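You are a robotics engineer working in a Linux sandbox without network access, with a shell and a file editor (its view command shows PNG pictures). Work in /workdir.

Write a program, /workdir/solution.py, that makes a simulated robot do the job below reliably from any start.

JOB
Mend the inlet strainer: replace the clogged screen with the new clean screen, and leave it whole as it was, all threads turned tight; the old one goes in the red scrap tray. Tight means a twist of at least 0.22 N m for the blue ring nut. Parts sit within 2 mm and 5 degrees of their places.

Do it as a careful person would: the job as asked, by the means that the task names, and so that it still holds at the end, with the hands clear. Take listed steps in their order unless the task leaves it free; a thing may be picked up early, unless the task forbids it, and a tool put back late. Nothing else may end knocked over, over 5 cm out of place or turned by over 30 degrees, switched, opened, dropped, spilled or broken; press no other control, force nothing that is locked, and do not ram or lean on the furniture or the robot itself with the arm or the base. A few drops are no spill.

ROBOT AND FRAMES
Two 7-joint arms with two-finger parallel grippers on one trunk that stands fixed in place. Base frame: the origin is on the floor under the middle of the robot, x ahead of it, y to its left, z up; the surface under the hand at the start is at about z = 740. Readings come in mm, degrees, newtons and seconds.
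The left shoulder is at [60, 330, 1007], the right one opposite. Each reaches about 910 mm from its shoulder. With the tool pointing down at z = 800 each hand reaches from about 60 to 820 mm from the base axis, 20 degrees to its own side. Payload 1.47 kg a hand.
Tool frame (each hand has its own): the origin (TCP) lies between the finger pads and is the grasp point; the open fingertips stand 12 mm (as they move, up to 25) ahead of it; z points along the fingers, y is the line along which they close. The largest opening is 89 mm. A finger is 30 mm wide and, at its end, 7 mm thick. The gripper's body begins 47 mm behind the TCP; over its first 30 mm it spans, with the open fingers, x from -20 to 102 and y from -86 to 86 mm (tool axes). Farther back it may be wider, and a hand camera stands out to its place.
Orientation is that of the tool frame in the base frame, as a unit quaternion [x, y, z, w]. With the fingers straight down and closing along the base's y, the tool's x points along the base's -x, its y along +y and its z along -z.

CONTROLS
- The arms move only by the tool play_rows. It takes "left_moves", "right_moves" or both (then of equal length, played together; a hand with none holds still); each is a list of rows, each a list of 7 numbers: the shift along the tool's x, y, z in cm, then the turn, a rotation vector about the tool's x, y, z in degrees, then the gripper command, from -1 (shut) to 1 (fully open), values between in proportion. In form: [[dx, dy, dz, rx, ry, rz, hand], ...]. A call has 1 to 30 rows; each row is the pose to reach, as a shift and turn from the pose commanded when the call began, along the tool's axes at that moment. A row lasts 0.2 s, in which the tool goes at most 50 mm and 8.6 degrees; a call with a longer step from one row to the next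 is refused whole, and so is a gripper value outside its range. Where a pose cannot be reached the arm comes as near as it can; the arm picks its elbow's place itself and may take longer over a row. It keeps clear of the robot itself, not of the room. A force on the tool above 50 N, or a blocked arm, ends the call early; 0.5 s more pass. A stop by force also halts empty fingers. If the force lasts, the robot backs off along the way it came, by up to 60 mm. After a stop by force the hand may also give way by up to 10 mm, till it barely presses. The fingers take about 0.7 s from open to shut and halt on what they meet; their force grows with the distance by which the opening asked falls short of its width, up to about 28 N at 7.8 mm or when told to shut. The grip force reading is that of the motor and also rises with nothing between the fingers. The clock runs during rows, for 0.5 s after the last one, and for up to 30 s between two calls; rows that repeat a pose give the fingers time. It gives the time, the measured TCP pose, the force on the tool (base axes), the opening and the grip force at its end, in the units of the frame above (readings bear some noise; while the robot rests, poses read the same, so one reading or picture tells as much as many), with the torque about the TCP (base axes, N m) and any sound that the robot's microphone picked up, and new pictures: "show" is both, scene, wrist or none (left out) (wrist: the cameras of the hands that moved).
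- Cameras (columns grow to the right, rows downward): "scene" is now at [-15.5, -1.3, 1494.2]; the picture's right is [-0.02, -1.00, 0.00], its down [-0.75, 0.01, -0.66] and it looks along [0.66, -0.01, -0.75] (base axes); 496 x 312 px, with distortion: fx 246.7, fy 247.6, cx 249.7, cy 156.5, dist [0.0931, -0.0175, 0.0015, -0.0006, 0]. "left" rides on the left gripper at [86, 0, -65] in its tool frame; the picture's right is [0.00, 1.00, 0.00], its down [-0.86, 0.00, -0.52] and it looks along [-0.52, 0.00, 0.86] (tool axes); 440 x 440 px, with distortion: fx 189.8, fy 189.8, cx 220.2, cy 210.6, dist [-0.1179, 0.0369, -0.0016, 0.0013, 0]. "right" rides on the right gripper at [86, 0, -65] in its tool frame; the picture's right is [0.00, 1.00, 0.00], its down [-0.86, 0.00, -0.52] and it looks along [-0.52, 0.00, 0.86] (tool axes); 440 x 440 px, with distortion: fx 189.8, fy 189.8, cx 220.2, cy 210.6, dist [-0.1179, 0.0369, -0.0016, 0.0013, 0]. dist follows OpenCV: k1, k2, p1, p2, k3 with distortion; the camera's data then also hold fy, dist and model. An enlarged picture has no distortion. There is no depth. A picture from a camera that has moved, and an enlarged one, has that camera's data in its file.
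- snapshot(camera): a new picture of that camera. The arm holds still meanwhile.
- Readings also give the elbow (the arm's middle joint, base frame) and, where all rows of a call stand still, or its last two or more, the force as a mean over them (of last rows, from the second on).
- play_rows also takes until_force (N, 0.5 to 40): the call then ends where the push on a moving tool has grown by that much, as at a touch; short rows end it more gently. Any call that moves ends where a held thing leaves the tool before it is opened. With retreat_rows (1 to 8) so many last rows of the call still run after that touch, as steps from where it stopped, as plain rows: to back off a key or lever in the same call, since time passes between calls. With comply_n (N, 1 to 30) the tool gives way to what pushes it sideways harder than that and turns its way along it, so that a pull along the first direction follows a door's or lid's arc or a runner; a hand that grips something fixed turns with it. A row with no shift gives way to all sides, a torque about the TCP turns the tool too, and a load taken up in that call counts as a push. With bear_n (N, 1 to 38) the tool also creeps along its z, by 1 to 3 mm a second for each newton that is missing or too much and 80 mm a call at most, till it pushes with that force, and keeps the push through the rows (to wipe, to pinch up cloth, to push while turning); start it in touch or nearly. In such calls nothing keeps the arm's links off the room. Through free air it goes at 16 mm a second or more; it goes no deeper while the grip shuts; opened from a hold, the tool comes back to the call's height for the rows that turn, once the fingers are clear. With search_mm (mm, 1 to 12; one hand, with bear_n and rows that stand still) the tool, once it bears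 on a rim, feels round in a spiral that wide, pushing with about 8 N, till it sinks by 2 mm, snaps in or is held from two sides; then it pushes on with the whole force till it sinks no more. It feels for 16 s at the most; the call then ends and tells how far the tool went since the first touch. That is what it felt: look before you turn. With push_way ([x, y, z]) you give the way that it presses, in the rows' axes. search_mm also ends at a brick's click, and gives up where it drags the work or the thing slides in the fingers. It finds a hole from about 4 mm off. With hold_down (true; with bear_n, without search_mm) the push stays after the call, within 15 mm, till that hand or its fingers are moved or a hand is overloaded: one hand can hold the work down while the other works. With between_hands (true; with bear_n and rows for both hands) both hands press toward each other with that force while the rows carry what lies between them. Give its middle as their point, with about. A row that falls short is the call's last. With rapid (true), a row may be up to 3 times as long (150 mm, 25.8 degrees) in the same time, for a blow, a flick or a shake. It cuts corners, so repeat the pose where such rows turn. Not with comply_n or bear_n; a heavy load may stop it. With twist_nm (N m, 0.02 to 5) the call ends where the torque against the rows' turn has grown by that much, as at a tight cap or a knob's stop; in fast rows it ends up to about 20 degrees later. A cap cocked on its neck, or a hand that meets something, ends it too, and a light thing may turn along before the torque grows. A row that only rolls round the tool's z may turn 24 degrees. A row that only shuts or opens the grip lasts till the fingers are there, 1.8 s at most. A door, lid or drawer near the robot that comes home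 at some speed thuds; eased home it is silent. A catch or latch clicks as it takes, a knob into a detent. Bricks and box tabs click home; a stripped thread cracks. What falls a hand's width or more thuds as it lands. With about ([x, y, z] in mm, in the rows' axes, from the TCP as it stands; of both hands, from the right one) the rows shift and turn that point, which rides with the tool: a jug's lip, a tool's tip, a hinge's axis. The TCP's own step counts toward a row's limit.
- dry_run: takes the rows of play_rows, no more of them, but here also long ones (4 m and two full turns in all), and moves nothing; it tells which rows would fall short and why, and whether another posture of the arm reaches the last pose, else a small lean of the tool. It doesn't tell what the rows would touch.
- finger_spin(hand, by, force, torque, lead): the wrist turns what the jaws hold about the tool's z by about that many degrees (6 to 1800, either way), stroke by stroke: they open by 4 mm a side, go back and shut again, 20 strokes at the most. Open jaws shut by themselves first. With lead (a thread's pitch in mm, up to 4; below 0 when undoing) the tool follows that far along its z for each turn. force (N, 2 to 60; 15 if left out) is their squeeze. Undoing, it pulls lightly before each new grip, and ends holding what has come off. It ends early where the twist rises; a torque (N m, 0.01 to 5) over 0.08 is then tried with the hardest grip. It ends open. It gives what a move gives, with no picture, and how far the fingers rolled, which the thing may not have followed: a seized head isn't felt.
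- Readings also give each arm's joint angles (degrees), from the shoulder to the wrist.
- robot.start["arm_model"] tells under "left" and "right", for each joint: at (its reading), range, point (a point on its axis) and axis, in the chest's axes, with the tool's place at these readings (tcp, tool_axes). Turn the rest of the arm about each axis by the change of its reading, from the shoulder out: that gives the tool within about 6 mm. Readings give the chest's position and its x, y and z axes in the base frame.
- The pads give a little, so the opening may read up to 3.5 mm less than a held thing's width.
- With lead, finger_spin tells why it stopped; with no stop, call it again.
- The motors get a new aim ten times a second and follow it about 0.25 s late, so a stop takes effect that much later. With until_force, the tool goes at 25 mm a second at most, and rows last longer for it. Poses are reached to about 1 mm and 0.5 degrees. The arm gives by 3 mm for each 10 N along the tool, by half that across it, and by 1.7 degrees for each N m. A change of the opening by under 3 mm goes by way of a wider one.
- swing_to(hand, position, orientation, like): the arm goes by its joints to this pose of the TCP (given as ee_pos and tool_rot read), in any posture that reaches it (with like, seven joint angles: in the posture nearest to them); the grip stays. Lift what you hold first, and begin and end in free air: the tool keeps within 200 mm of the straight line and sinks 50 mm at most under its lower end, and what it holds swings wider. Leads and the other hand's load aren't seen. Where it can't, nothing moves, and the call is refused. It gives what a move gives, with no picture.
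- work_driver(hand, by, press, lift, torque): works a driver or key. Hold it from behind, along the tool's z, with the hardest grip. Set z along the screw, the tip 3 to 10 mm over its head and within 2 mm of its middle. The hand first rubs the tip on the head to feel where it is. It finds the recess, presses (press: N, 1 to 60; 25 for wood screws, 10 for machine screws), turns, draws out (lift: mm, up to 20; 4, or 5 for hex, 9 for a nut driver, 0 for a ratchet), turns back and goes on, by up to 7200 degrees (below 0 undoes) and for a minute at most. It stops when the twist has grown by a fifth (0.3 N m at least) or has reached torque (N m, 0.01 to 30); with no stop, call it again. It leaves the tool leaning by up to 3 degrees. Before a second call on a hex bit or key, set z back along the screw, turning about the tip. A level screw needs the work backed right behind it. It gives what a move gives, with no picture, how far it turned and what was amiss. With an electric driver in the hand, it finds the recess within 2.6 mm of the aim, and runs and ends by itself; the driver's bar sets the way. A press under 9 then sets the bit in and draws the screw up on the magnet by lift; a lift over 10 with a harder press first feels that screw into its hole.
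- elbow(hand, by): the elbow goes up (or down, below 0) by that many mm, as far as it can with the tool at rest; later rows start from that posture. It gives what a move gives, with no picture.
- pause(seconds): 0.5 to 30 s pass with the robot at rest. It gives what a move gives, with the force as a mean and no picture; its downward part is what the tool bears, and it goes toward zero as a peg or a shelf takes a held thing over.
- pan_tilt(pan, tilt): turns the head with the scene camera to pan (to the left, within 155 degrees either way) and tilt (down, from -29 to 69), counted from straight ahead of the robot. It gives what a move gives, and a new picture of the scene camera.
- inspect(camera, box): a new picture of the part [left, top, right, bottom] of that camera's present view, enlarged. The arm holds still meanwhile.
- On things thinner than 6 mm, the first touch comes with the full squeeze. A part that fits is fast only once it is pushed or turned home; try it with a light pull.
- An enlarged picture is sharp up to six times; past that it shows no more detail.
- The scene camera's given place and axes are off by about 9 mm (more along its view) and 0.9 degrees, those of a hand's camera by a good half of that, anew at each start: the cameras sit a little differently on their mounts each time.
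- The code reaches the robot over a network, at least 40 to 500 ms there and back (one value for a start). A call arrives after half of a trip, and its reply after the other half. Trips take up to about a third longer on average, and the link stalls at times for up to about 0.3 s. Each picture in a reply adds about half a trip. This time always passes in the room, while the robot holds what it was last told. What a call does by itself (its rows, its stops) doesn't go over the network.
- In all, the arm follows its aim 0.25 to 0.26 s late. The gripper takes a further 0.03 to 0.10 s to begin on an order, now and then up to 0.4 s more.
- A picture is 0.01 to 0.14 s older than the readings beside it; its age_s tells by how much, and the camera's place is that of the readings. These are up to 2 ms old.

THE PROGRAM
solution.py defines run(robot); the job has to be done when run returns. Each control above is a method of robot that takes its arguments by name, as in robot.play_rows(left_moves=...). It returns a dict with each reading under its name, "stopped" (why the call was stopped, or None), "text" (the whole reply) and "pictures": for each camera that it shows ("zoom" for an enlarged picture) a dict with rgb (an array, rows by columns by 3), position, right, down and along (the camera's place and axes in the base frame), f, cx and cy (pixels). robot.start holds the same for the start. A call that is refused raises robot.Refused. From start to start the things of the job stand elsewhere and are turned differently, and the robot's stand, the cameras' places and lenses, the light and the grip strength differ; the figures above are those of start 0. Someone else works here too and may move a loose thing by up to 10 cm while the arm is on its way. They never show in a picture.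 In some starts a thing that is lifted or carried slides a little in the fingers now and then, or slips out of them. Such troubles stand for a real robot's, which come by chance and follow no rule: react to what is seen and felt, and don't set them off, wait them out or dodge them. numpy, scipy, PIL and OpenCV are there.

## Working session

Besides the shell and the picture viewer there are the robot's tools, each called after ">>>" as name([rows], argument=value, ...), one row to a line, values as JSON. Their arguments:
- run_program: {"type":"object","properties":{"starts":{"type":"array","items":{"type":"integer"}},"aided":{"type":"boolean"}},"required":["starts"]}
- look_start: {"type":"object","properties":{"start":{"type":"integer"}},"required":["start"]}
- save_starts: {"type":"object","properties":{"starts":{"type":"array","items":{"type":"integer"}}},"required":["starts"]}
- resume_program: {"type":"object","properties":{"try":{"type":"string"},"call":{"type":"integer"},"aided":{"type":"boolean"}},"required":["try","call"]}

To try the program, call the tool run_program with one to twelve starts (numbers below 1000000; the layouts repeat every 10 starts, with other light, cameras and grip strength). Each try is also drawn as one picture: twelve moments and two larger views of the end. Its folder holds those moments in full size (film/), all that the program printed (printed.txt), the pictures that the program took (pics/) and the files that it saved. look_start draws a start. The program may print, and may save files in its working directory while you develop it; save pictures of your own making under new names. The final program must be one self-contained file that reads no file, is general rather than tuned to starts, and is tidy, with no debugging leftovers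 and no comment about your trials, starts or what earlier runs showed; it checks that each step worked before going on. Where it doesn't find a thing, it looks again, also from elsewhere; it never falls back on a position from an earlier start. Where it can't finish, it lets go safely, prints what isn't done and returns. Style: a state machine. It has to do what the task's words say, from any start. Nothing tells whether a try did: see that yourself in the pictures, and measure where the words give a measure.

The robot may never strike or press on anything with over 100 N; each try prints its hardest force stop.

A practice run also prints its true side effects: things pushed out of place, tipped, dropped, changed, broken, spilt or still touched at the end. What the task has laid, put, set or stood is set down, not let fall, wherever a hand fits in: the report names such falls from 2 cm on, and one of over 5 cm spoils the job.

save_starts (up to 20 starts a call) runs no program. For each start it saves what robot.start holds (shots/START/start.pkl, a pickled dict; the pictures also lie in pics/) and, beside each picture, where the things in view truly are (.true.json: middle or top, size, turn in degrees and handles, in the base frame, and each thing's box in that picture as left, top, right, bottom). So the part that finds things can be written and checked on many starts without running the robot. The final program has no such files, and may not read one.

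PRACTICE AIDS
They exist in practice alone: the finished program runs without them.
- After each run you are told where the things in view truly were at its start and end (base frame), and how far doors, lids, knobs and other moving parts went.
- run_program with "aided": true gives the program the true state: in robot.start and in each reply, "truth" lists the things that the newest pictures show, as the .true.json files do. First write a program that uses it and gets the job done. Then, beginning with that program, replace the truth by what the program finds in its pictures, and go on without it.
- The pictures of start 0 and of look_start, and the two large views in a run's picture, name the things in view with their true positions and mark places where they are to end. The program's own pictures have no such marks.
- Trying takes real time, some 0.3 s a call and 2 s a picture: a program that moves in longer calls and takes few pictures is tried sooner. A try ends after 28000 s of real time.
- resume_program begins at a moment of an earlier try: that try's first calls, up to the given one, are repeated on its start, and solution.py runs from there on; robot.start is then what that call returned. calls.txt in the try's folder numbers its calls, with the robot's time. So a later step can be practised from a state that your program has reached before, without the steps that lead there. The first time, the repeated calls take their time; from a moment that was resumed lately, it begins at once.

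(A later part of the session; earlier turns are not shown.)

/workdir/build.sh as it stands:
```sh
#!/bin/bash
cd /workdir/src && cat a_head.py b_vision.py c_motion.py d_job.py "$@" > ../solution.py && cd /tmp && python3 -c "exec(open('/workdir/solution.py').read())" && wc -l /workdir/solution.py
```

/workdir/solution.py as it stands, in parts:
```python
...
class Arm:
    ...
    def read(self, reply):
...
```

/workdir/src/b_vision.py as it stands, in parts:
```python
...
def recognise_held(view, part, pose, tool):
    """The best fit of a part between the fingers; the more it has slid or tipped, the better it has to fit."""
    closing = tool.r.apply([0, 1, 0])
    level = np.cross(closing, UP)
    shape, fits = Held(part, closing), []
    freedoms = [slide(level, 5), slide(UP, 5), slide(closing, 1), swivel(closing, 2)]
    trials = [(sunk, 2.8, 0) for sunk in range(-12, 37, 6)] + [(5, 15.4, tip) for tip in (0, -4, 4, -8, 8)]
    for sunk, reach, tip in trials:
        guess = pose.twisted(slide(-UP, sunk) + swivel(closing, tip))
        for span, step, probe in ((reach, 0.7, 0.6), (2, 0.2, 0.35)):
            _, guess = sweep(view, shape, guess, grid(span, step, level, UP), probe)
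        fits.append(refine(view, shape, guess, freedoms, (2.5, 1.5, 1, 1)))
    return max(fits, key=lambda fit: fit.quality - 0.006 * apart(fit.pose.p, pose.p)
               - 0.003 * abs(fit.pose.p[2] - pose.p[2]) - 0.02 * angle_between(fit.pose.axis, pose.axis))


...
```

```bash
cd /workdir && sed -n 290,560p src/d_job.py; cat sumr.sh; cat src/z_dev.py
```

```text
        """Brings the held part over the first of the points that the hand can serve, and returns that."""
        options = [(self.holding_at(point, outward(point) + roll), 20 * rank)
                   for rank, point in enumerate(points) for roll in rolls]
        tool = self.bench.cheapest([(tool, cost + self.effort(tool)) for tool, cost in options],
                                   (2 * self.arm.held.radius, self.arm.held.release))
        self.travel(tool)
        return tool.place(self.arm.in_hand.p)

    def hover(self, point, height, within=2.0):
        """Lowers the held part to so far over the point; returns the tool's pose that would put it there."""
        for spare, speed in ((25, 80), (0, 25)):
            self.check_in_hand(within)
            tool = self.holding_at(point, yaw_of(self.arm.aim))
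            self.arm.glide(tool.shifted((height + spare) * UP), speed)
        return tool

    def set_down(self, point):
        """From over the point, lowers the held part till it touches, and lets go."""
        part = self.arm.held
        tool = self.hover(point, 20)
        if not self.arm.follow([tool.shifted(-16 * UP)], 10, until_force=3):
            raise Mishap(f'nothing bears the {part.name}')
        self.leave()
        return self.confirm(part, point, within=25)

    def leave(self):
        self.bench.poses[self.arm.held] = self.arm.pose.then(self.arm.in_hand)
        self.arm.let_go()
        self.rise()

    def park(self):
        """Sets the held part on a free spot: upright, or else lying with its top toward the robot."""
        pitch, tilt = resting_pitch(self.arm.held, self.arm.in_hand.axis)
        stretch, rolls = (480, 660), ROLLS
        if pitch > 40 or 0 < tilt < 180:
            rolls = ROLLS[np.abs(ROLLS - 180) < 50]
        elif tilt < 0:
            rolls = ROLLS[np.abs(ROLLS - 180) > 120]
        elif pitch > -10:
            stretch = (380, 620)
        places = self.bench.free_places(*stretch)
        self.set_down(self.carry_over([self.resting_on(spot) for spot in places], rolls))

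    def set_in_tray(self, tray):
        """Sets the held part near the middle of the tray, looking at the tray again on the way."""
        for within in (40, 15):
            inside = sorted(tray.place(grid(18, 18)), key=lambda p: apart(p, tray.p))
            point = self.carry_over([self.resting_on(spot) for spot in inside])
            tray = self.confirm(TRAY, tray.p, within)
        self.arm.glide(self.holding_at(point + 55 * UP, yaw_of(self.arm.aim)), 80)
        self.confirm(TRAY, tray.p)
        return self.set_down(point)

    def take_upright(self, part):
        """Takes the part from where it stands, first standing it up if it has fallen over."""
        for _ in range(4):
            if self.take(part).axis[2] > 0.7:
                return
            self.park()
        raise Mishap(f'the {part.name} will not stand up')

    def peck(self, home, nudges):
        """Lowers the held part lightly; where it catches, lifts it a little and tries close by."""
        arm, misses, lowest, centre = self.arm, 0, np.inf, home
        while misses < len(nudges):
            aim = centre.shifted(yawed(yaw_of(home)).apply(at(nudges[misses], 0)))
            arm.follow([aim.at_height(arm.aim.p[2]), aim.shifted(-12 * UP)], 14, until_force=4)
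            gap = arm.pose.p[2] - home.p[2]
            if gap < 1.8:
                return True
            if gap < lowest - 2:
                misses, lowest, centre = 0, gap, aim
            misses += 1
            arm.glide(arm.aim.shifted(2 * UP))
        return False

    def insert(self):
        """Lowers the held part onto the strainer, lets go, and checks how it sits."""
        part = self.arm.held
        seat = self.bench.seat(part) + part.thread * UP
        self.carry_over([seat])
        height = BENCH + part.clears + part.half + 8 - seat[2]
        for within, nudges in ((2.0, self.nudges[:6]), (0.0, self.nudges)):
            if self.peck(self.hover(seat, height, within), nudges):
                self.leave()
                break
            self.rise(40)
        if self.arm.held or not self.sits(part):
            raise Mishap(f'the {part.name} does not go onto its seat')


# ---------------------------------------------------------------- the job

class Job(Worker):
    """A state machine. Each state checks its own result and returns the next state."""
    attempts = 6    # for each state
    torque = 0.35   # N m, with a margin over the 0.22 that is asked for

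    def __init__(self, robot):
        super().__init__(robot)
        self.retrying = False
        self.done = {'scrapping the clogged screen': False, 'fitting the clean screen': False,
                     'closing the strainer tight': False}

    def run(self):
        state, visits = self.make_room, Counter()
        while state:
            visits[state] += 1
            try:
                if visits[state] > self.attempts:
                    raise Unsafe('the same step keeps coming undone')
                if self.retrying:
                    self.recover()
                state, self.retrying = state(), False
            except (Mishap, Unsafe, self.robot.Refused) as trouble:
                self.retrying = True
                if isinstance(trouble, Unsafe) or visits[state] >= self.attempts:
                    state = self.give_up(trouble)

    def recover(self):
        """Gets the hand empty and into free air."""
        arm = self.arm
        arm.rest(1.5)
        if arm.held and arm.width < 12:
            arm.held = None
        if self.bench.strainer is not None:
            if arm.held and not arm.grips(arm.held):
                arm.let_go()
            self.rise(40)
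            if arm.held:
                self.park()
            elif abs(arm.skew) > 55:
                self.unwind()

    def give_up(self, trouble):
        for step in (self.recover, self.recover, self.withdraw):
            try:
                step()
            except (Mishap, self.robot.Refused) as further:
                print(f'While letting go: {further}.')
        undone = [step for step, done in self.done.items() if not done] or ['drawing the hand back']
        print(f'Stopped, because {trouble}. Not done: {"; ".join(undone)}.')

    def make_room(self):
        """The right hand goes up and aside, so that the left has the whole bench."""
        aside = tool_pose([520, -280, 1150], -30)
        reply = self.robot.swing_to(hand='right', position=aside.p.tolist(), orientation=aside.r.as_quat().tolist(),
                                    like=[6, 0, 0, 95, 0, 85, -140])
        if reply['stopped']:
            raise Unsafe(reply['stopped'])
        return self.find_strainer

    def find_strainer(self):
        """The strainer is the nearest blue ring on a housing; those farther off are drawn on its leaflet."""
        for shift in ([0, 0, 0], [-40, -140, 0], [0, 160, 0], [-140, 0, 40]):
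            p = self.lookout + shift
            self.arm.swing(tool_pose(p, outward(p) + 25))
            self.eye.balance(self.eye.snapshot())
            self.bench.overview = self.eye.wide(FINGERS_SHOW)
            self.arm.glide(tool_pose(p, outward(p) + 25, -30))
            view = self.eye.wide(FINGERS_SHOW)
            for spot in sorted(spots(view, STRAINER, BENCH + NUT.seat), key=lambda spot: spot[0]):
                spot = spot + 12 * heading(bearing(spot - view.camera.p))
                fit = recognise(self.eye.close(spot, 60), STRAINER, spot, BENCH + NUT.seat - NUT.half)
                leaflet = find_leaflet(view, fit.pose.p) if fit.quality >= STRAINER.good else None
                if leaflet:
                    self.bench.poses[LEAFLET] = leaflet
                    self.place_strainer(fit.pose.p)
                    return self.measure_strainer
        raise Mishap('the strainer is nowhere to be seen')

    def place_strainer(self, point):
        self.bench.strainer = at(point, BENCH)
        self.bench.poses.update({part: standing(point, BENCH + part.seat) for part in (NUT, DOME, OLD)})

    def measure_strainer(self):
        """Pictures from three sides give the strainer's axis, and the camera's error on its mount."""
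        axis, views = self.bench.strainer, []
        for roll, height in ((25, 185), (25, 148), (110, 148), (195, 148)):
            self.travel(tool_pose(axis + height * UP, outward(axis) + roll))
            views.append(self.eye.close(axis + (NUT.seat + NUT.half) * UP))
        fit, correction = calibrate(views, self.bench.poses[NUT])
        if fit.quality < 0.8:
            raise Mishap('the pictures of the strainer do not agree')
        self.eye.correction = self.eye.correction.then(correction)
        self.bench.poses[LEAFLET] = self.bench.poses[LEAFLET].shifted(at(fit.pose.p - axis, 0))
        self.place_strainer(fit.pose.p)
        return self.find_supplies

    def find_supplies(self):
        self.locate(TRAY)
        self.locate(NEW)
        return self.remove_nut

    def remove_nut(self):
        if self.bench.fitted(self.locate(NUT)):
            self.unscrew()
            self.park()
        return self.remove_dome

    def remove_dome(self):
        if self.bench.fitted(self.locate(DOME)):
            self.take(DOME, [0])
            self.park()
        return self.scrap_screen

    def scrap_screen(self):
        tray = self.locate(TRAY)
        if not self.bench.in_tray(self.locate(OLD).p):
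            over = at(tray.p + 20 * heading(outward(tray.p)), BENCH + 135)
            pitches = [pitch for pitch in (0, 20) if in_reach(tool_pose(over, outward(over) + 180, pitch))]
            self.take(OLD, pitches + [35])
            if not self.bench.in_tray(self.set_in_tray(tray).p):
                raise Mishap('the clogged screen is not in the tray')
        self.done['scrapping the clogged screen'] = True
        return self.fit_screen

    def fit_screen(self):
        self.done['fitting the clean screen'] = False
        self.take_upright(NEW)
        self.insert()
        self.done['fitting the clean screen'] = True
        return self.fit_dome

    def fit_dome(self):
        if self.retrying and not self.sits(NEW):
            return self.remove_dome
        self.take_upright(DOME)
        self.insert()
        return self.fit_nut if self.sits(NEW) else self.remove_dome

    def fit_nut(self):
        self.take_upright(NUT)
        self.insert()
        return self.tighten

    def tighten(self):
        arm, seat = self.arm, self.bench.seat(NUT)
        if not self.bench.fitted(self.locate(NUT)):
            return self.fit_nut
        self.reach_for(NUT, [0])
        arm.spin(by=1440, force=30, lead=NUT.lead, torque=self.torque)
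        firm = 'rose to the torque' in arm.stopped
        arm.set_opening(NUT.opening)
        self.rise()
        home = self.confirm(NUT, seat).p[2] < seat[2] + 1.8
        if firm and not home:
            self.unscrew()
            self.insert()
        if not (firm and home):
            raise Mishap('the ring nut is not tight on its seat')
        self.done['closing the strainer tight'] = True
        return self.withdraw

    def withdraw(self):
        if self.bench.strainer is not None:
            self.travel(tool_pose(self.lookout, outward(self.lookout) + np.clip(self.arm.roll, 60, 300)))


def run(robot):
    Job(robot).run()
#!/bin/bash
cd /workdir; n=${1:-$(ls runs | tail -1 | cut -c1-3)}
for d in runs/${n}_*; do echo "# ${d#runs/}"; grep -E '!!|\*\*|search_mm|heard|END \[.+\] ' $d/log.txt | cut -c1-${2:-200}
python3 - $d/log.txt <<'P'
import re,sys,numpy as np
last=None
for l in open(sys.argv[1]):
    m=re.search(r'inhand err \[(.*?)\] t(\d+)',l)
    if l.startswith('=='): st=l[3:-1]; last=None
    if m:
        e=np.array(m[1].split(),float)
        if (np.abs(e).max()>2.3 or int(m[2])>2) and (last is None or np.abs(e-last).max()>2): print('  SLIDE',st,l.split()[0],e,m[2]); last=e
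P
done


# ---------------- development wrapper
import pickle as _pk, traceback as _tb, time as _time
np.set_printoptions(suppress=True, precision=1, linewidth=200)
_LOG=open('log.txt','w'); _T={}; _REC=[]; _J=[None]; _N=[0]; _S=['',0]; _FAULT={}
_NM={'clean screen':NEW,'clear strainer dome':DOME,'blue ring nut':NUT,'clogged screen':OLD,'red scrap tray':TRAY}
def _log(*a): print(*a,file=_LOG,flush=True)
class _Proxy:
    def __init__(s,r): s._r=r; s.start=r.start; s.Refused=r.Refused; s.aided=bool(r.start.get('truth')); s._tr(r.start)
    def _tr(s,rep):
        for t in rep.get('truth') or []:
            if 'centre' in t and t['name'] in _NM:
                n=_NM[t['name']]; c=np.array(t['centre'])
                if n in _T and _J[0] and n is not _J[0].arm.held and apart(c,_T[n][0])>4: _log('  ** MOVED',n.name,_T[n][0],c,t['tilt'])
                _T[n]=(c,t['tilt'],t['yaw'])
    def __getattr__(s,name):
        f=getattr(s._r,name)
        def g(**kw):
            arm=_J[0].arm
            if s.aided and name=='play_rows' and arm.held: kw['show']='wrist'
            _N[0]+=1
            if name=='play_rows' and arm.held:
                _S[1]+=1
                ft=_FAULT.pop(tuple(_S),None)
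                if ft is not None:
                    rows=kw['left_moves']; k=int(ft*(len(rows)-1)); o=2*(2*arm.held.radius+5)/89-1
                    kw=dict(left_moves=rows[:k+1]+[rows[k][:6]+[o]]*4+[rows[k][:6]+[-1]]*4,show='both'); _log('  ** INJECT',_S)
            try: rep=f(**kw)
            except s.Refused as e: _log('!! REFUSED',name,e); raise
            s._tr(rep)
            if name in('snapshot','inspect'):
                pic=list(rep['pictures'].values())[0]
            elif name=='dry_run':
                if 'short' in rep['text']: _log('   dry',rep['text'][:200])
            else:
                p=np.array(rep['left_ee_pos']); P=Pose(p,Rot.from_quat(rep['left_tool_rot']))
                ex=[l for l in rep['text'].split('\n') if not l.startswith(('left', 'right', 'chest', 'head ', 'time_s','stopped'))]
                h=''
                if arm.held and s.aided and name=='play_rows': h=f"inhand err {P.inverse().place(_T[arm.held][0])-arm.in_hand.p} t{_T[arm.held][1]}"
                _log('  ',_N[0],name[:5],*[k for k in kw if k in('until_force','search_mm')],rep['time_s'],p,'y%.0f p%.1f J%.0f'%(yaw_of(P),pitch_of(P),rep['left_joint angles'][6]),'f',np.array(rep['left_ft_force']),'w',rep['left_gripper_width'],h,(rep['stopped'] or '').replace('the force on the tool changed by as much as was asked','TOUCH')[:(38 if 'as was asked' in (rep['stopped'] or '') else 300)],ex or '')
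            return rep
        return g
def _wrap(cls,name,before=None,after=None):
    f=getattr(cls,name)
    def g(self,*a,**k):
        if before: before(self,*a)
        r=f(self,*a,**k)
        if after: after(self,r,*a)
        return r
    g.__name__=name; setattr(cls,name,g)
for _n in 'recover give_up make_room find_strainer measure_strainer find_supplies remove_nut remove_dome scrap_screen fit_screen fit_dome fit_nut tighten withdraw'.split():
    if hasattr(Job,_n): _wrap(Job,_n,before=lambda s,*a,n=_n:(_log('==',n),_S.__setitem__(slice(0,2),[n,0])))
def _seen(s,r,th,near,*a): _log('  spy',th.name,near,'->',r.quality>=th.good,r.pose.p,round(angle_between(r.pose.axis,UP)),'q',round(r.quality,2),_Q[:],*(['err',r.pose.p-_T[th][0]] if th in _T else []))
_Q=[]
_wrap(Worker,'spy',before=lambda *a:_Q.clear(),after=_seen)
def _q(f):
    def g(*a,**k):
        r=f(*a,**k); _Q.append(round(float(r.quality),2)); return r
    return g
recognise=_q(recognise); recognise_fitted=_q(recognise_fitted)
_wrap(Job,'find_strainer',after=lambda s,r:_log('  strainer',s.bench.strainer,_Q,'leaf',s.bench.poses[LEAFLET].p,s.bench.poses[LEAFLET].r.as_rotvec(degrees=True)))
_wrap(Job,'measure_strainer',after=lambda s,r:_log('  strainer',s.bench.strainer,s.eye.correction.p))
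_wrap(Eye,'view',after=lambda s,v,pic,*a:_REC.append(dict(n=_N[0],pic=pic,cam=(v.camera.p,v.camera.r.as_quat()),grey=s.grey,tool=(s.arm.pose.p,s.arm.pose.r.as_quat()),held=s.arm.held and (s.arm.held.name,s.arm.in_hand.p,s.arm.in_hand.r.as_quat()),truth={k.name:t for k,t in _T.items()})))
_rh=recognise_held
def recognise_held(view,part,pose,tool):
    f=_rh(view,part,pose,tool); _log('  heldfit',part.name,tool.r.inv().apply(f.pose.p-pose.p),round(angle_between(f.pose.axis,pose.axis),1),'q',round(f.quality,2)); return f
_ci=Worker.check_in_hand
def _ci2(s,*a):
    h=s.arm.in_hand; _ci(s,*a)
    if s.arm.in_hand is not h: _log('  ** ADOPT',s.arm.held.name,s.arm.in_hand.p-h.p,round(angle_between(h.axis,s.arm.in_hand.axis),1),*(['err',s.arm.pose.inverse().place(_T[s.arm.held][0])-s.arm.in_hand.p] if _T else []))
Worker.check_in_hand=_ci2
_pn=[0]
_wrap(Worker,'peck',before=lambda s,*a:_pn.__setitem__(0,_N[0]),after=lambda s,r,*a:_log('  ** PECKS' if _N[0]-_pn[0]>1 else '  peck',s.arm.held.name,(_N[0]-_pn[0]+1)//2,r,'gap',round(s.arm.pose.p[2]-a[0].p[2],1)))
def _mi(s,*a): _log('!! MISHAP',*a); Exception.__init__(s,*a)
Mishap.__init__=_mi
_LAY=[(562,168),(561,27),(681,241),(533,154),(687,61),(664,182),(588,-63),(710,42),(614,66),(500,177)]
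def run(robot):
    try:
        _J[0]=Job(_Proxy(robot))
        if 'FAULTS' in globals() and NEW in _T: _FAULT.update(FAULTS.get(int(np.argmin(apart(_LAY,_T[NEW][0]))),{}))
        _J[0].run(); _log('END',[k for k,v in _J[0].done.items() if not v],'cpu',round(_time.process_time()))
    except Exception: _log('!! CRASH',_tb.format_exc()); raise
    finally: _pk.dump(_REC,open('rec.pkl','wb'))
```

```bash
cd /workdir && ./build.sh && awk 'length>120{print FILENAME": "FNR": "length}' solution.py; (python3 -m pyflakes solution.py; python3 -m pycodestyle --max-line-length=120 solution.py) 2>&1 | head; python3 - <<'P'
import ast,re,collections
src=open('/workdir/solution.py').read()
t=ast.parse(src)
names=set()
for n in ast.walk(t):
    if isinstance(n,(ast.FunctionDef,ast.ClassDef)): names.add(n.name)
    elif isinstance(n,ast.Name) and isinstance(n.ctx,ast.Store): names.add(n.id)
    elif isinstance(n,ast.Attribute) and isinstance(n.ctx,ast.Store): names.add(n.attr)
    elif isinstance(n,ast.arg): names.add(n.arg)
loads=collections.Counter()
for n in ast.walk(t):
    if isinstance(n,ast.Name) and isinstance(n.ctx,ast.Load): loads[n.id]+=1
    elif isinstance(n,ast.Attribute) and isinstance(n.ctx,ast.Load): loads[n.attr]+=1
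print([n for n in names if not loads[n]])
print(re.findall(r'truth|open\(|pickle|debug|trial|start \d',src))
P
```

```text
1340 /workdir/solution.py
python3.13: No module named pyflakes
python3.13: No module named pycodestyle
['_']
['trial', 'trial']
```

```bash
cd /workdir && sed -i 's/    trials = \[(sunk/    slides = [(sunk/; s/for sunk, reach, tip in trials:/for sunk, reach, tip in slides:/' src/b_vision.py && ./build.sh && grep -n "trial\|slides" solution.py; tail -5 solution.py
```

```text
1340 /workdir/solution.py
504:    slides = [(sunk, 2.8, 0) for sunk in range(-12, 37, 6)] + [(5, 15.4, tip) for tip in (0, -4, 4, -8, 8)]
505:    for sunk, reach, tip in slides:
            self.travel(tool_pose(self.lookout, outward(self.lookout) + np.clip(self.arm.roll, 60, 300)))


def run(robot):
    Job(robot).run()
```

>>> run_program(starts=[1000])

```text
start 1000: the program ran to its end; ended at 371 s after 170 calls; force stops 0; side effects: none; picture: runs/032_start1000/film.png
truly, at the start (base frame, mm): clean screen middle [563.0, 168.0, 765.0], turned -14.0 degrees; clear strainer dome middle [650.0, 160.0, 815.0], turned -90.0 degrees; blue ring nut middle [650.0, 160.0, 787.0], turned -90.0 degrees; clogged screen middle [650.0, 160.0, 811.0], turned -90.0 degrees; red scrap tray top [724.0, -39.0, 744.0], turned -103.0 degrees
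truly, at the end (base frame, mm): clean screen middle [650.0, 160.0, 811.0], turned -18.0 degrees; clear strainer dome middle [650.0, 160.0, 815.0], turned -91.0 degrees; blue ring nut middle [650.0, 160.0, 787.0], turned 46.0 degrees; clogged screen middle [725.0, -39.0, 769.0], turned 137.0 degrees; red scrap tray top [724.0, -39.0, 744.0], turned -103.0 degrees; red scrap tray middle [724.0, -39.0, 757.0], turned -103.0 degrees
```

View /workdir/runs/032_start1000/film.png

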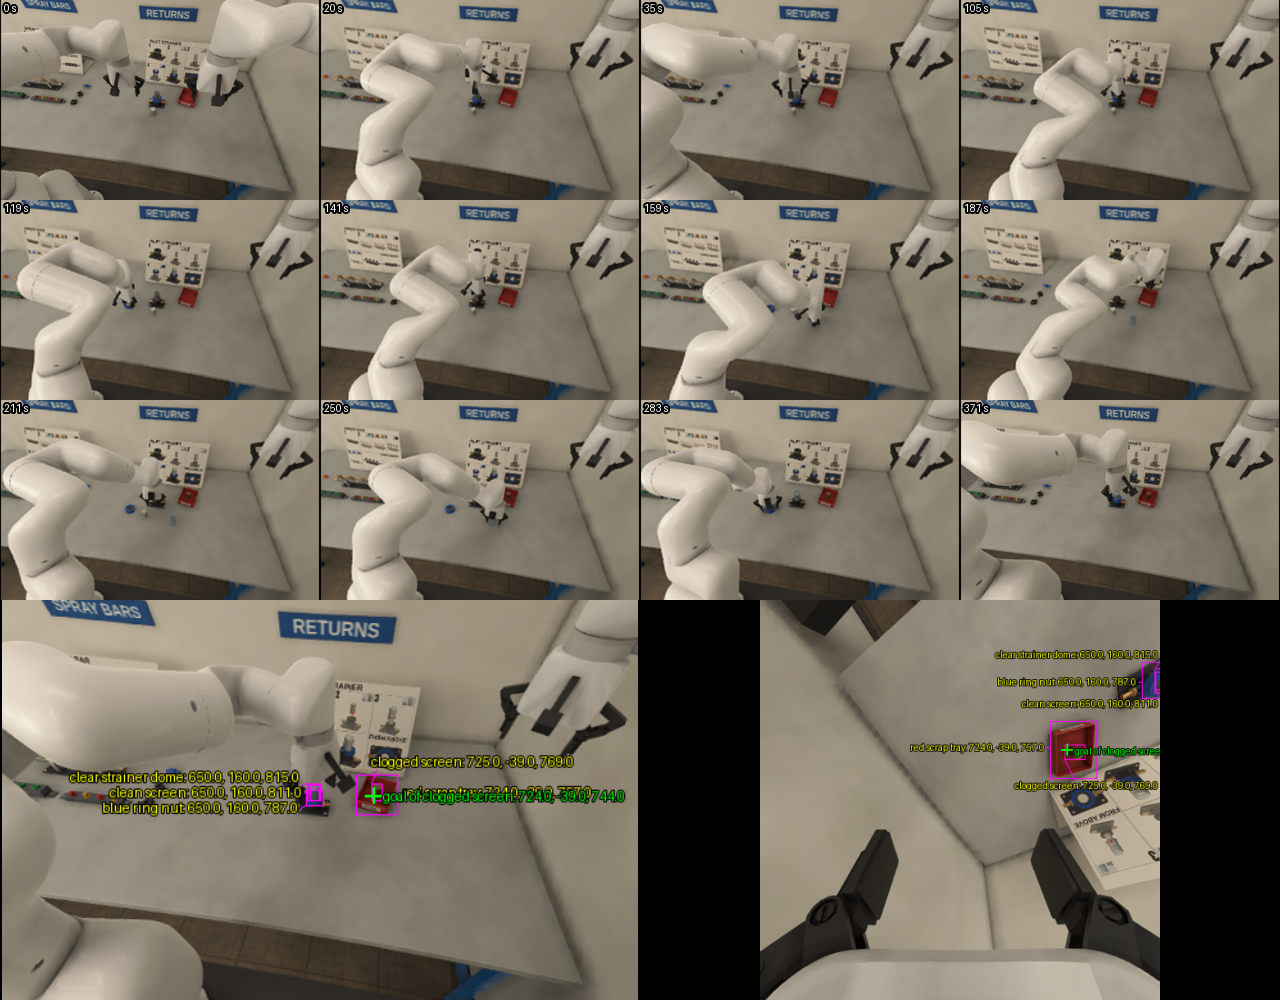

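```bash
cd /workdir && ls runs/032_start1000; cat runs/032_start1000/printed.txt; tail -25 runs/032_start1000/calls.txt | cut -c1-260
```

```text
calls.txt
film
film.png
pics
printed.txt
solution.py
146 287.3 s play_rows
147 287.6 s dry_run
148 290.2 s play_rows
149 290.5 s inspect
150 292.4 s play_rows
151 292.9 s inspect
152 295.9 s play_rows
153 301.6 s play_rows
154 302.9 s play_rows
155 304.9 s play_rows
156 305.2 s inspect
157 305.9 s dry_run
158 307.6 s play_rows
159 308.6 s swing_to
160 308.9 s inspect
161 311.2 s play_rows
162 311.5 s inspect
163 313.9 s play_rows
164 362.8 s finger_spin
165 364.0 s play_rows
166 366.2 s play_rows
167 366.6 s inspect
168 367.3 s dry_run
169 369.9 s play_rows
170 371.0 s swing_to
```

>>> run_program(starts=[1001,1002,1003,1004,1005,1006,1007,1008,1009,1010,1011,1012])

```text
start 1001: the program ran to its end; ended at 335 s after 164 calls; force stops 0; side effects: none; picture: runs/033_start1001/film.png
truly, at the start (base frame, mm): clean screen middle [561.0, 27.0, 765.0], turned 38.0 degrees; clear strainer dome middle [600.0, 110.0, 815.0], turned -90.0 degrees; blue ring nut middle [600.0, 110.0, 787.0], turned -90.0 degrees; clogged screen middle [600.0, 110.0, 811.0], turned -90.0 degrees; red scrap tray top [760.0, -83.0, 744.0], turned -72.0 degrees
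truly, at the end (base frame, mm): clean screen middle [600.0, 109.0, 811.0], turned 47.0 degrees; clear strainer dome middle [600.0, 110.0, 815.0], turned -91.0 degrees; blue ring nut middle [600.0, 110.0, 787.0], turned 66.0 degrees; clogged screen middle [761.0, -83.0, 769.0], turned 172.0 degrees; red scrap tray top [760.0, -84.0, 744.0], turned -72.0 degrees; strainer leaflet middle [798.0, 235.0, 873.0], turned -100.0 degrees; red scrap tray middle [760.0, -84.0, 757.0], turned -72.0 degrees

start 1002: the program ran to its end; ended at 344 s after 159 calls; force stops 0; side effects: none; picture: runs/033_start1002/film.png
truly, at the start (base frame, mm): clean screen middle [681.0, 241.0, 765.0], turned 104.0 degrees; clear strainer dome middle [600.0, 160.0, 815.0], turned -90.0 degrees; blue ring nut middle [600.0, 160.0, 787.0], turned -90.0 degrees; clogged screen middle [600.0, 160.0, 811.0], turned -90.0 degrees; red scrap tray top [557.0, -11.0, 744.0], turned -109.0 degrees; red scrap tray middle [557.0, -11.0, 757.0], turned -109.0 degrees
truly, at the end (base frame, mm): clean screen middle [600.0, 160.0, 811.0], turned 94.0 degrees; clear strainer dome middle [600.0, 160.0, 815.0], turned -89.0 degrees; blue ring nut middle [600.0, 160.0, 787.0], turned 54.0 degrees; clogged screen middle [556.0, -11.0, 769.0], turned -127.0 degrees; red scrap tray top [557.0, -11.0, 744.0], turned -109.0 degrees; red scrap tray middle [557.0, -11.0, 757.0], turned -109.0 degrees; strainer leaflet middle [887.0, 111.0, 873.0], turned -97.0 degrees

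start 1003: the program ran to its end; ended at 386 s after 178 calls; force stops 0; side effects: none; picture: runs/033_start1003/film.png
truly, at the start (base frame, mm): clean screen middle [533.0, 154.0, 765.0], turned -9.0 degrees; clear strainer dome middle [650.0, 110.0, 815.0], turned -90.0 degrees; blue ring nut middle [650.0, 110.0, 787.0], turned -90.0 degrees; clogged screen middle [650.0, 110.0, 811.0], turned -90.0 degrees; red scrap tray top [612.0, -109.0, 744.0], turned -116.0 degrees; red scrap tray middle [612.0, -109.0, 757.0], turned -116.0 degrees
truly, at the end (base frame, mm): clean screen middle [650.0, 109.0, 811.0], turned -10.0 degrees; clear strainer dome middle [650.0, 109.0, 815.0], turned -91.0 degrees; blue ring nut middle [650.0, 110.0, 787.0], turned 58.0 degrees; clogged screen middle [612.0, -109.0, 769.0], turned -158.0 degrees; red scrap tray top [612.0, -109.0, 744.0], turned -116.0 degrees; red scrap tray middle [612.0, -109.0, 757.0], turned -116.0 degrees

start 1004: the program ran to its end; ended at 366 s after 177 calls; force stops 0; side effects: none; picture: runs/033_start1004/film.png
truly, at the start (base frame, mm): clean screen middle [687.0, 61.0, 765.0], turned 70.0 degrees; clear strainer dome middle [700.0, 160.0, 815.0], turned -90.0 degrees; blue ring nut middle [700.0, 160.0, 787.0], turned -90.0 degrees; clogged screen middle [700.0, 160.0, 811.0], turned -90.0 degrees; red scrap tray top [697.0, -61.0, 744.0], turned 102.0 degrees
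truly, at the end (base frame, mm): clean screen middle [700.0, 159.0, 811.0], turned 78.0 degrees; clear strainer dome middle [700.0, 161.0, 815.0], turned -20.0 degrees; blue ring nut middle [700.0, 160.0, 787.0], turned 42.0 degrees; clogged screen middle [697.0, -60.0, 769.0], turned -167.0 degrees; red scrap tray top [697.0, -61.0, 744.0], turned 102.0 degrees; red scrap tray middle [697.0, -61.0, 757.0], turned 102.0 degrees

start 1005: the program ran to its end; ended at 363 s after 165 calls; force stops 0; side effects: none; picture: runs/033_start1005/film.png
truly, at the start (base frame, mm): clean screen middle [664.0, 182.0, 765.0], turned -133.0 degrees; clear strainer dome middle [650.0, 110.0, 815.0], turned -90.0 degrees; blue ring nut middle [650.0, 110.0, 787.0], turned -90.0 degrees; clogged screen middle [650.0, 110.0, 811.0], turned -90.0 degrees; red scrap tray top [562.0, -34.0, 744.0], turned 161.0 degrees; red scrap tray middle [562.0, -34.0, 757.0], turned 161.0 degrees
truly, at the end (base frame, mm): clean screen middle [650.0, 109.0, 811.0], turned -145.0 degrees; clear strainer dome middle [650.0, 109.0, 815.0], turned -89.0 degrees; blue ring nut middle [650.0, 110.0, 787.0], turned 16.0 degrees; clogged screen middle [563.0, -35.0, 769.0], turned -106.0 degrees; red scrap tray top [563.0, -35.0, 744.0], turned 161.0 degrees; red scrap tray middle [563.0, -35.0, 757.0], turned 161.0 degrees; strainer leaflet middle [860.0, 179.0, 873.0], turned -89.0 degrees

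start 1006: the program ran to its end; ended at 384 s after 160 calls; force stops 0; side effects: none; picture: runs/033_start1006/film.png
truly, at the start (base frame, mm): clean screen middle [588.0, -63.0, 765.0], turned -2.0 degrees; clear strainer dome middle [700.0, 110.0, 815.0], turned -90.0 degrees; blue ring nut middle [700.0, 110.0, 787.0], turned -90.0 degrees; clogged screen middle [700.0, 110.0, 811.0], turned -90.0 degrees; red scrap tray top [754.0, -84.0, 744.0], turned -102.0 degrees
truly, at the end (base frame, mm): clean screen middle [700.0, 110.0, 811.0], turned 16.0 degrees; clear strainer dome middle [700.0, 110.0, 815.0], turned -93.0 degrees; blue ring nut middle [700.0, 110.0, 787.0], turned 35.0 degrees; clogged screen middle [755.0, -83.0, 769.0], turned 158.0 degrees; red scrap tray top [754.0, -84.0, 744.0], turned -102.0 degrees; red scrap tray middle [754.0, -84.0, 757.0], turned -102.0 degrees

start 1007: the program ran to its end; ended at 341 s after 163 calls; force stops 0; side effects: none; picture: runs/033_start1007/film.png
truly, at the start (base frame, mm): clean screen middle [710.0, 42.0, 765.0], turned -64.0 degrees; clear strainer dome middle [600.0, 110.0, 815.0], turned -90.0 degrees; blue ring nut middle [600.0, 110.0, 787.0], turned -90.0 degrees; clogged screen middle [600.0, 110.0, 811.0], turned -90.0 degrees; red scrap tray top [461.0, -74.0, 744.0], turned -101.0 degrees; red scrap tray middle [461.0, -74.0, 757.0], turned -101.0 degrees
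truly, at the end (base frame, mm): clean screen middle [600.0, 110.0, 811.0], turned -62.0 degrees; clear strainer dome middle [600.0, 110.0, 815.0], turned -92.0 degrees; blue ring nut middle [600.0, 110.0, 787.0], turned 58.0 degrees; clogged screen middle [460.0, -74.0, 769.0], turned -113.0 degrees; red scrap tray top [462.0, -74.0, 744.0], turned -101.0 degrees; red scrap tray middle [462.0, -74.0, 757.0], turned -101.0 degrees; strainer leaflet middle [896.0, 134.0, 873.0], turned -89.0 degrees

start 1008: the program ran to its end; ended at 362 s after 165 calls; force stops 0; side effects: none; picture: runs/033_start1008/film.png
truly, at the start (base frame, mm): clean screen middle [614.0, 66.0, 765.0], turned -11.0 degrees; clear strainer dome middle [650.0, 160.0, 815.0], turned -90.0 degrees; blue ring nut middle [650.0, 160.0, 787.0], turned -90.0 degrees; clogged screen middle [650.0, 160.0, 811.0], turned -90.0 degrees; red scrap tray top [657.0, -71.0, 744.0], turned -105.0 degrees; red scrap tray middle [657.0, -71.0, 757.0], turned -105.0 degrees
truly, at the end (base frame, mm): clean screen middle [651.0, 160.0, 811.0], turned -5.0 degrees; clear strainer dome middle [650.0, 160.0, 815.0], turned -79.0 degrees; blue ring nut middle [650.0, 160.0, 787.0], turned 57.0 degrees; clogged screen middle [657.0, -71.0, 769.0], turned -178.0 degrees; red scrap tray top [657.0, -71.0, 744.0], turned -105.0 degrees; red scrap tray middle [657.0, -71.0, 757.0], turned -105.0 degrees

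start 1009: the program ran to its end; ended at 359 s after 169 calls; force stops 0; side effects: none; picture: runs/033_start1009/film.png
truly, at the start (base frame, mm): clean screen middle [500.0, 177.0, 765.0], turned 19.0 degrees; clear strainer dome middle [600.0, 160.0, 815.0], turned -90.0 degrees; blue ring nut middle [600.0, 160.0, 787.0], turned -90.0 degrees; clogged screen middle [600.0, 160.0, 811.0], turned -90.0 degrees; red scrap tray top [492.0, -8.0, 744.0], turned -24.0 degrees; red scrap tray middle [492.0, -8.0, 757.0], turned -24.0 degrees
truly, at the end (base frame, mm): clean screen middle [601.0, 160.0, 811.0], turned 20.0 degrees; clear strainer dome middle [600.0, 160.0, 815.0], turned -89.0 degrees; blue ring nut middle [600.0, 160.0, 787.0], turned 55.0 degrees; clogged screen middle [492.0, -8.0, 769.0], turned -110.0 degrees; red scrap tray top [492.0, -8.0, 744.0], turned -24.0 degrees; red scrap tray middle [492.0, -8.0, 757.0], turned -24.0 degrees; strainer leaflet middle [849.0, 294.0, 873.0], turned -84.0 degrees

start 1010: the program ran to its end; ended at 404 s after 168 calls; force stops 0; side effects: none; picture: runs/033_start1010/film.png
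truly, at the start (base frame, mm): clean screen middle [563.0, 168.0, 765.0], turned -14.0 degrees; clear strainer dome middle [650.0, 160.0, 815.0], turned -90.0 degrees; blue ring nut middle [650.0, 160.0, 787.0], turned -90.0 degrees; clogged screen middle [650.0, 160.0, 811.0], turned -90.0 degrees; red scrap tray top [724.0, -39.0, 744.0], turned -103.0 degrees; red scrap tray middle [724.0, -39.0, 757.0], turned -103.0 degrees
truly, at the end (base frame, mm): clean screen middle [651.0, 160.0, 811.0], turned -13.0 degrees; clear strainer dome middle [650.0, 160.0, 815.0], turned -91.0 degrees; blue ring nut middle [650.0, 160.0, 787.0], turned 54.0 degrees; clogged screen middle [725.0, -39.0, 769.0], turned 137.0 degrees; red scrap tray top [724.0, -39.0, 744.0], turned -103.0 degrees; red scrap tray middle [724.0, -39.0, 757.0], turned -103.0 degrees

start 1011: the program ran to its end; ended at 499 s after 244 calls; force stops 0; side effects: none; picture: runs/033_start1011/film.png
truly, at the start (base frame, mm): clean screen middle [561.0, 27.0, 765.0], turned 38.0 degrees; clear strainer dome middle [600.0, 110.0, 815.0], turned -90.0 degrees; blue ring nut middle [600.0, 110.0, 787.0], turned -90.0 degrees; clogged screen middle [600.0, 110.0, 811.0], turned -90.0 degrees; red scrap tray top [760.0, -83.0, 744.0], turned -72.0 degrees; strainer leaflet middle [798.0, 235.0, 873.0], turned -100.0 degrees
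truly, at the end (base frame, mm): clean screen middle [601.0, 110.0, 811.0], turned 47.0 degrees; clear strainer dome middle [600.0, 110.0, 815.0], turned -162.0 degrees; blue ring nut middle [600.0, 110.0, 787.0], turned 43.0 degrees; clogged screen middle [761.0, -82.0, 769.0], turned 162.0 degrees; red scrap tray top [760.0, -83.0, 744.0], turned -72.0 degrees; strainer leaflet middle [798.0, 235.0, 873.0], turned -100.0 degrees; red scrap tray middle [760.0, -83.0, 757.0], turned -72.0 degrees

start 1012: the program ran to its end; ended at 310 s after 159 calls; force stops 0; side effects: none; picture: runs/033_start1012/film.png
truly, at the start (base frame, mm): clean screen middle [681.0, 241.0, 765.0], turned 104.0 degrees; clear strainer dome middle [600.0, 160.0, 815.0], turned -90.0 degrees; blue ring nut middle [600.0, 160.0, 787.0], turned -90.0 degrees; clogged screen middle [600.0, 160.0, 811.0], turned -90.0 degrees; red scrap tray top [557.0, -11.0, 744.0], turned -109.0 degrees; red scrap tray middle [557.0, -11.0, 757.0], turned -109.0 degrees
truly, at the end (base frame, mm): clean screen middle [599.0, 160.0, 811.0], turned 94.0 degrees; clear strainer dome middle [600.0, 160.0, 815.0], turned -90.0 degrees; blue ring nut middle [600.0, 160.0, 787.0], turned 65.0 degrees; clogged screen middle [556.0, -12.0, 769.0], turned -117.0 degrees; red scrap tray top [557.0, -11.0, 744.0], turned -109.0 degrees; red scrap tray middle [557.0, -11.0, 757.0], turned -109.0 degrees; strainer leaflet middle [887.0, 111.0, 873.0], turned -97.0 degrees
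```

```bash
cd /workdir && wc -c runs/033_*/printed.txt; cat runs/033_start1011/calls.txt | awk '{printf "%s:%s:%s ", $1,$2,substr($4,1,4)}'; ls runs/033_start1011/pics | wc -l; cat mont.py
```

```text
0 runs/033_start1001/printed.txt
0 runs/033_start1002/printed.txt
0 runs/033_start1003/printed.txt
0 runs/033_start1004/printed.txt
0 runs/033_start1005/printed.txt
0 runs/033_start1006/printed.txt
0 runs/033_start1007/printed.txt
0 runs/033_start1008/printed.txt
0 runs/033_start1009/printed.txt
0 runs/033_start1010/printed.txt
0 runs/033_start1011/printed.txt
0 runs/033_start1012/printed.txt
0 total
1:1.8:swin 2:3.9:swin 3:4.1:snap 4:4.5:snap 5:7.6:play 6:7.8:snap 7:8.2:insp 8:8.6:dry_ 9:10.9:play 10:11.2:insp 11:11.5:dry_ 12:13.1:play 13:13.3:insp 14:13.6:dry_ 15:18.1:play 16:18.3:insp 17:18.7:dry_ 18:23.2:play 19:23.4:insp 20:23.9:snap 21:24.3:dry_ 22:31.0:play 23:33.0:play 24:33.2:snap 25:33.5:snap 26:34.0:snap 27:34.3:insp 28:34.9:dry_ 29:37.2:play 30:37.4:insp 31:39.5:play 32:39.7:insp 33:42.0:play 34:100.1:fing 35:101.0:play 36:104.4:play 37:105.0:dry_ 38:107.3:play 39:108.3:swin 40:108.5:insp 41:111.3:play 42:111.5:insp 43:114.4:play 44:117.8:play 45:118.9:play 46:121.4:play 47:121.6:insp 48:122.2:dry_ 49:124.5:play 50:125.5:swin 51:125.7:insp 52:127.4:play 53:127.6:insp 54:131.3:play 55:133.2:play 56:136.5:play 57:137.0:dry_ 58:139.4:play 59:139.6:insp 60:142.3:play 61:144.5:paus 62:147.0:play 63:147.2:snap 64:147.5:insp 65:148.2:dry_ 66:151.6:play 67:152.6:swin 68:152.8:insp 69:154.4:play 70:154.6:insp 71:158.2:play 72:159.4:play 73:161.7:play 74:161.9:dry_ 75:167.3:play 76:167.5:snap 77:168.0:dry_ 78:169.3:play 79:169.5:snap 80:171.5:play 81:171.8:snap 82:172.3:insp 83:174.1:play 84:174.3:insp 85:177.1:play 86:180.5:play 87:181.7:play 88:183.6:play 89:183.8:insp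 90:184.4:dry_ 91:188.6:play 92:189.5:swin 93:189.7:insp 94:191.6:play 95:191.8:insp 96:195.4:play 97:196.5:play 98:198.8:play 99:199.0:dry_ 100:200.7:play 101:200.9:insp 102:202.7:play 103:203.0:insp 104:205.8:play 105:208.5:play 106:209.6:play 107:211.3:play 108:211.5:insp 109:212.1:dry_ 110:216.8:play 111:217.8:swin 112:218.0:insp 113:220.1:play 114:220.3:insp 115:224.1:play 116:225.4:play 117:227.9:play 118:228.3:dry_ 119:233.9:play 120:234.1:insp 121:236.9:play 122:237.1:insp 123:239.9:play 124:243.2:play 125:244.4:play 126:246.9:play 127:247.1:insp 128:247.7:dry_ 129:250.2:play 130:251.2:swin 131:251.4:insp 132:253.5:play 133:253.7:insp 134:257.5:play 135:259.3:play 136:261.8:play 137:262.2:dry_ 138:268.2:play 139:268.4:insp 140:271.2:play 141:271.4:insp 142:276.3:play 143:279.5:play 144:280.6:play 145:282.7:play 146:282.9:insp 147:283.5:dry_ 148:285.8:play 149:286.8:swin 150:287.0:insp 151:289.1:play 152:289.3:insp 153:293.0:play 154:294.4:play 155:296.9:play 156:297.3:dry_ 157:301.4:play 158:301.6:insp 159:304.4:play 160:304.6:insp 161:307.4:play 162:310.8:play 163:311.9:play 164:314.2:play 165:314.4:insp 166:315.0:dry_ 167:317.5:play 168:318.5:swin 169:318.7:insp 170:320.8:play 171:321.1:insp 172:324.9:play 173:326.7:play 174:330.0:play 175:330.4:dry_ 176:337.1:play 177:337.3:insp 178:340.1:play 179:340.3:insp 180:343.1:play 181:346.4:play 182:347.5:play 183:349.8:play 184:350.1:insp 185:352.7:paus 186:352.9:dry_ 187:356.4:play 188:357.4:swin 189:359.6:swin 190:359.9:dry_ 191:362.6:play 192:362.9:insp 193:363.5:dry_ 194:365.9:play 195:366.1:insp 196:368.2:play 197:368.4:insp 198:372.4:play 199:374.2:play 200:376.7:play 201:377.0:dry_ 202:380.7:play 203:380.9:insp 204:382.7:play 205:383.0:insp 206:385.9:play 207:391.1:play 208:392.2:play 209:394.2:play 210:394.4:insp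 211:395.0:insp 212:395.7:dry_ 213:398.0:play 214:398.9:swin 215:399.2:insp 216:401.6:play 217:401.9:insp 218:404.1:play 219:406.0:play 220:408.6:play 221:408.8:dry_ 222:410.9:play 223:411.2:insp 224:413.3:play 225:413.5:insp 226:416.3:play 227:422.1:play 228:423.4:play 229:425.3:play 230:425.6:insp 231:426.2:dry_ 232:427.7:play 233:428.7:swin 234:428.9:insp 235:431.0:play 236:431.3:insp 237:433.6:play 238:491.1:fing 239:492.3:play 240:494.4:play 241:494.6:insp 242:495.2:dry_ 243:497.5:play 244:498.4:swin 148
import sys,cv2,numpy as np
def mont(files,out='v/m.png',cols=3,scale=1.0):
    ims=[]
    for f in files:
        im=cv2.imread(f) if isinstance(f,str) else f
        im=cv2.resize(im,None,fx=scale,fy=scale,interpolation=cv2.INTER_CUBIC if scale>1 else cv2.INTER_AREA)
        if isinstance(f,str): cv2.putText(im,f.split('/')[-1][:-4],(3,12),0,0.45,(0,255,255),1)
        ims.append(im)
    h=max(i.shape[0] for i in ims); w=max(i.shape[1] for i in ims)
    rows=-(-len(ims)//cols); M=np.zeros((rows*h,cols*w,3),np.uint8)
    for k,i in enumerate(ims): M[k//cols*h:k//cols*h+i.shape[0],k%cols*w:k%cols*w+i.shape[1]]=i
    cv2.imwrite(out,M)
if __name__=='__main__':
    mont(sys.argv[3:],cols=int(sys.argv[1]),scale=float(sys.argv[2]))
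```

View /workdir/runs/033_start1011/film.png

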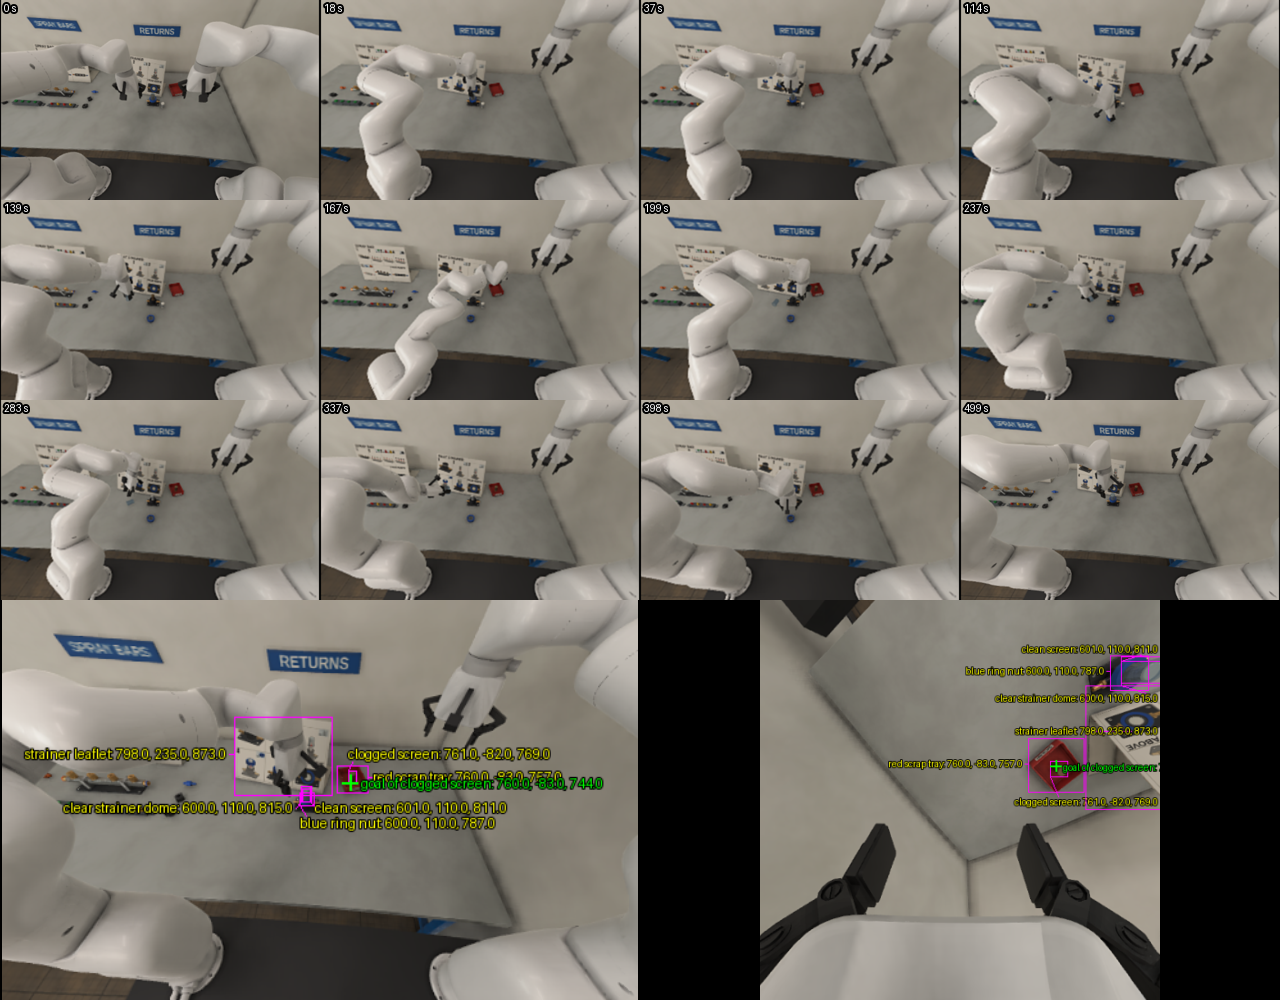

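```bash
cd /workdir && ls runs/033_start1011/pics | grep png | tr '\n' ' '
```

```text
000_left.png 000_right.png 000_scene.png 003_left.png 004_left.png 007_left.png 008_zoom.png 011_zoom.png 015_zoom.png 019_zoom.png 023_zoom.png 024_left.png 029_left.png 030_left.png 031_left.png 032_zoom.png 036_zoom.png 038_zoom.png 048_zoom.png 050_zoom.png 057_zoom.png 061_zoom.png 063_zoom.png 071_zoom.png 076_left.png 077_zoom.png 081_zoom.png 083_zoom.png 091_left.png 094_left.png 096_left.png 097_zoom.png 099_zoom.png 105_zoom.png 110_zoom.png 112_zoom.png 119_zoom.png 121_zoom.png 127_zoom.png 131_zoom.png 133_zoom.png 140_zoom.png 143_zoom.png 148_zoom.png 153_zoom.png 155_zoom.png 162_zoom.png 164_zoom.png 170_zoom.png 174_zoom.png 176_zoom.png 183_zoom.png 185_zoom.png 190_zoom.png 195_zoom.png 197_zoom.png 204_zoom.png 206_zoom.png 211_zoom.png 220_zoom.png 223_zoom.png 225_zoom.png 232_zoom.png 234_zoom.png 239_zoom.png 240_zoom.png 245_zoom.png 247_zoom.png 253_zoom.png 255_zoom.png 261_zoom.png 265_zoom.png 267_zoom.png 273_zoom.png 
```

```bash
cd /workdir && P=runs/033_start1011/pics; python3 mont.py 4 0.6 $P/{063_zoom,071_zoom,076_left,077_zoom,133_zoom,143_zoom,148_zoom,164_zoom,170_zoom,185_zoom,190_zoom,211_zoom}.png; python3 -c "
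import cv2; print(cv2.imread('/workdir/v/m.png').shape)"
```

```text
(792, 1056, 3)
```

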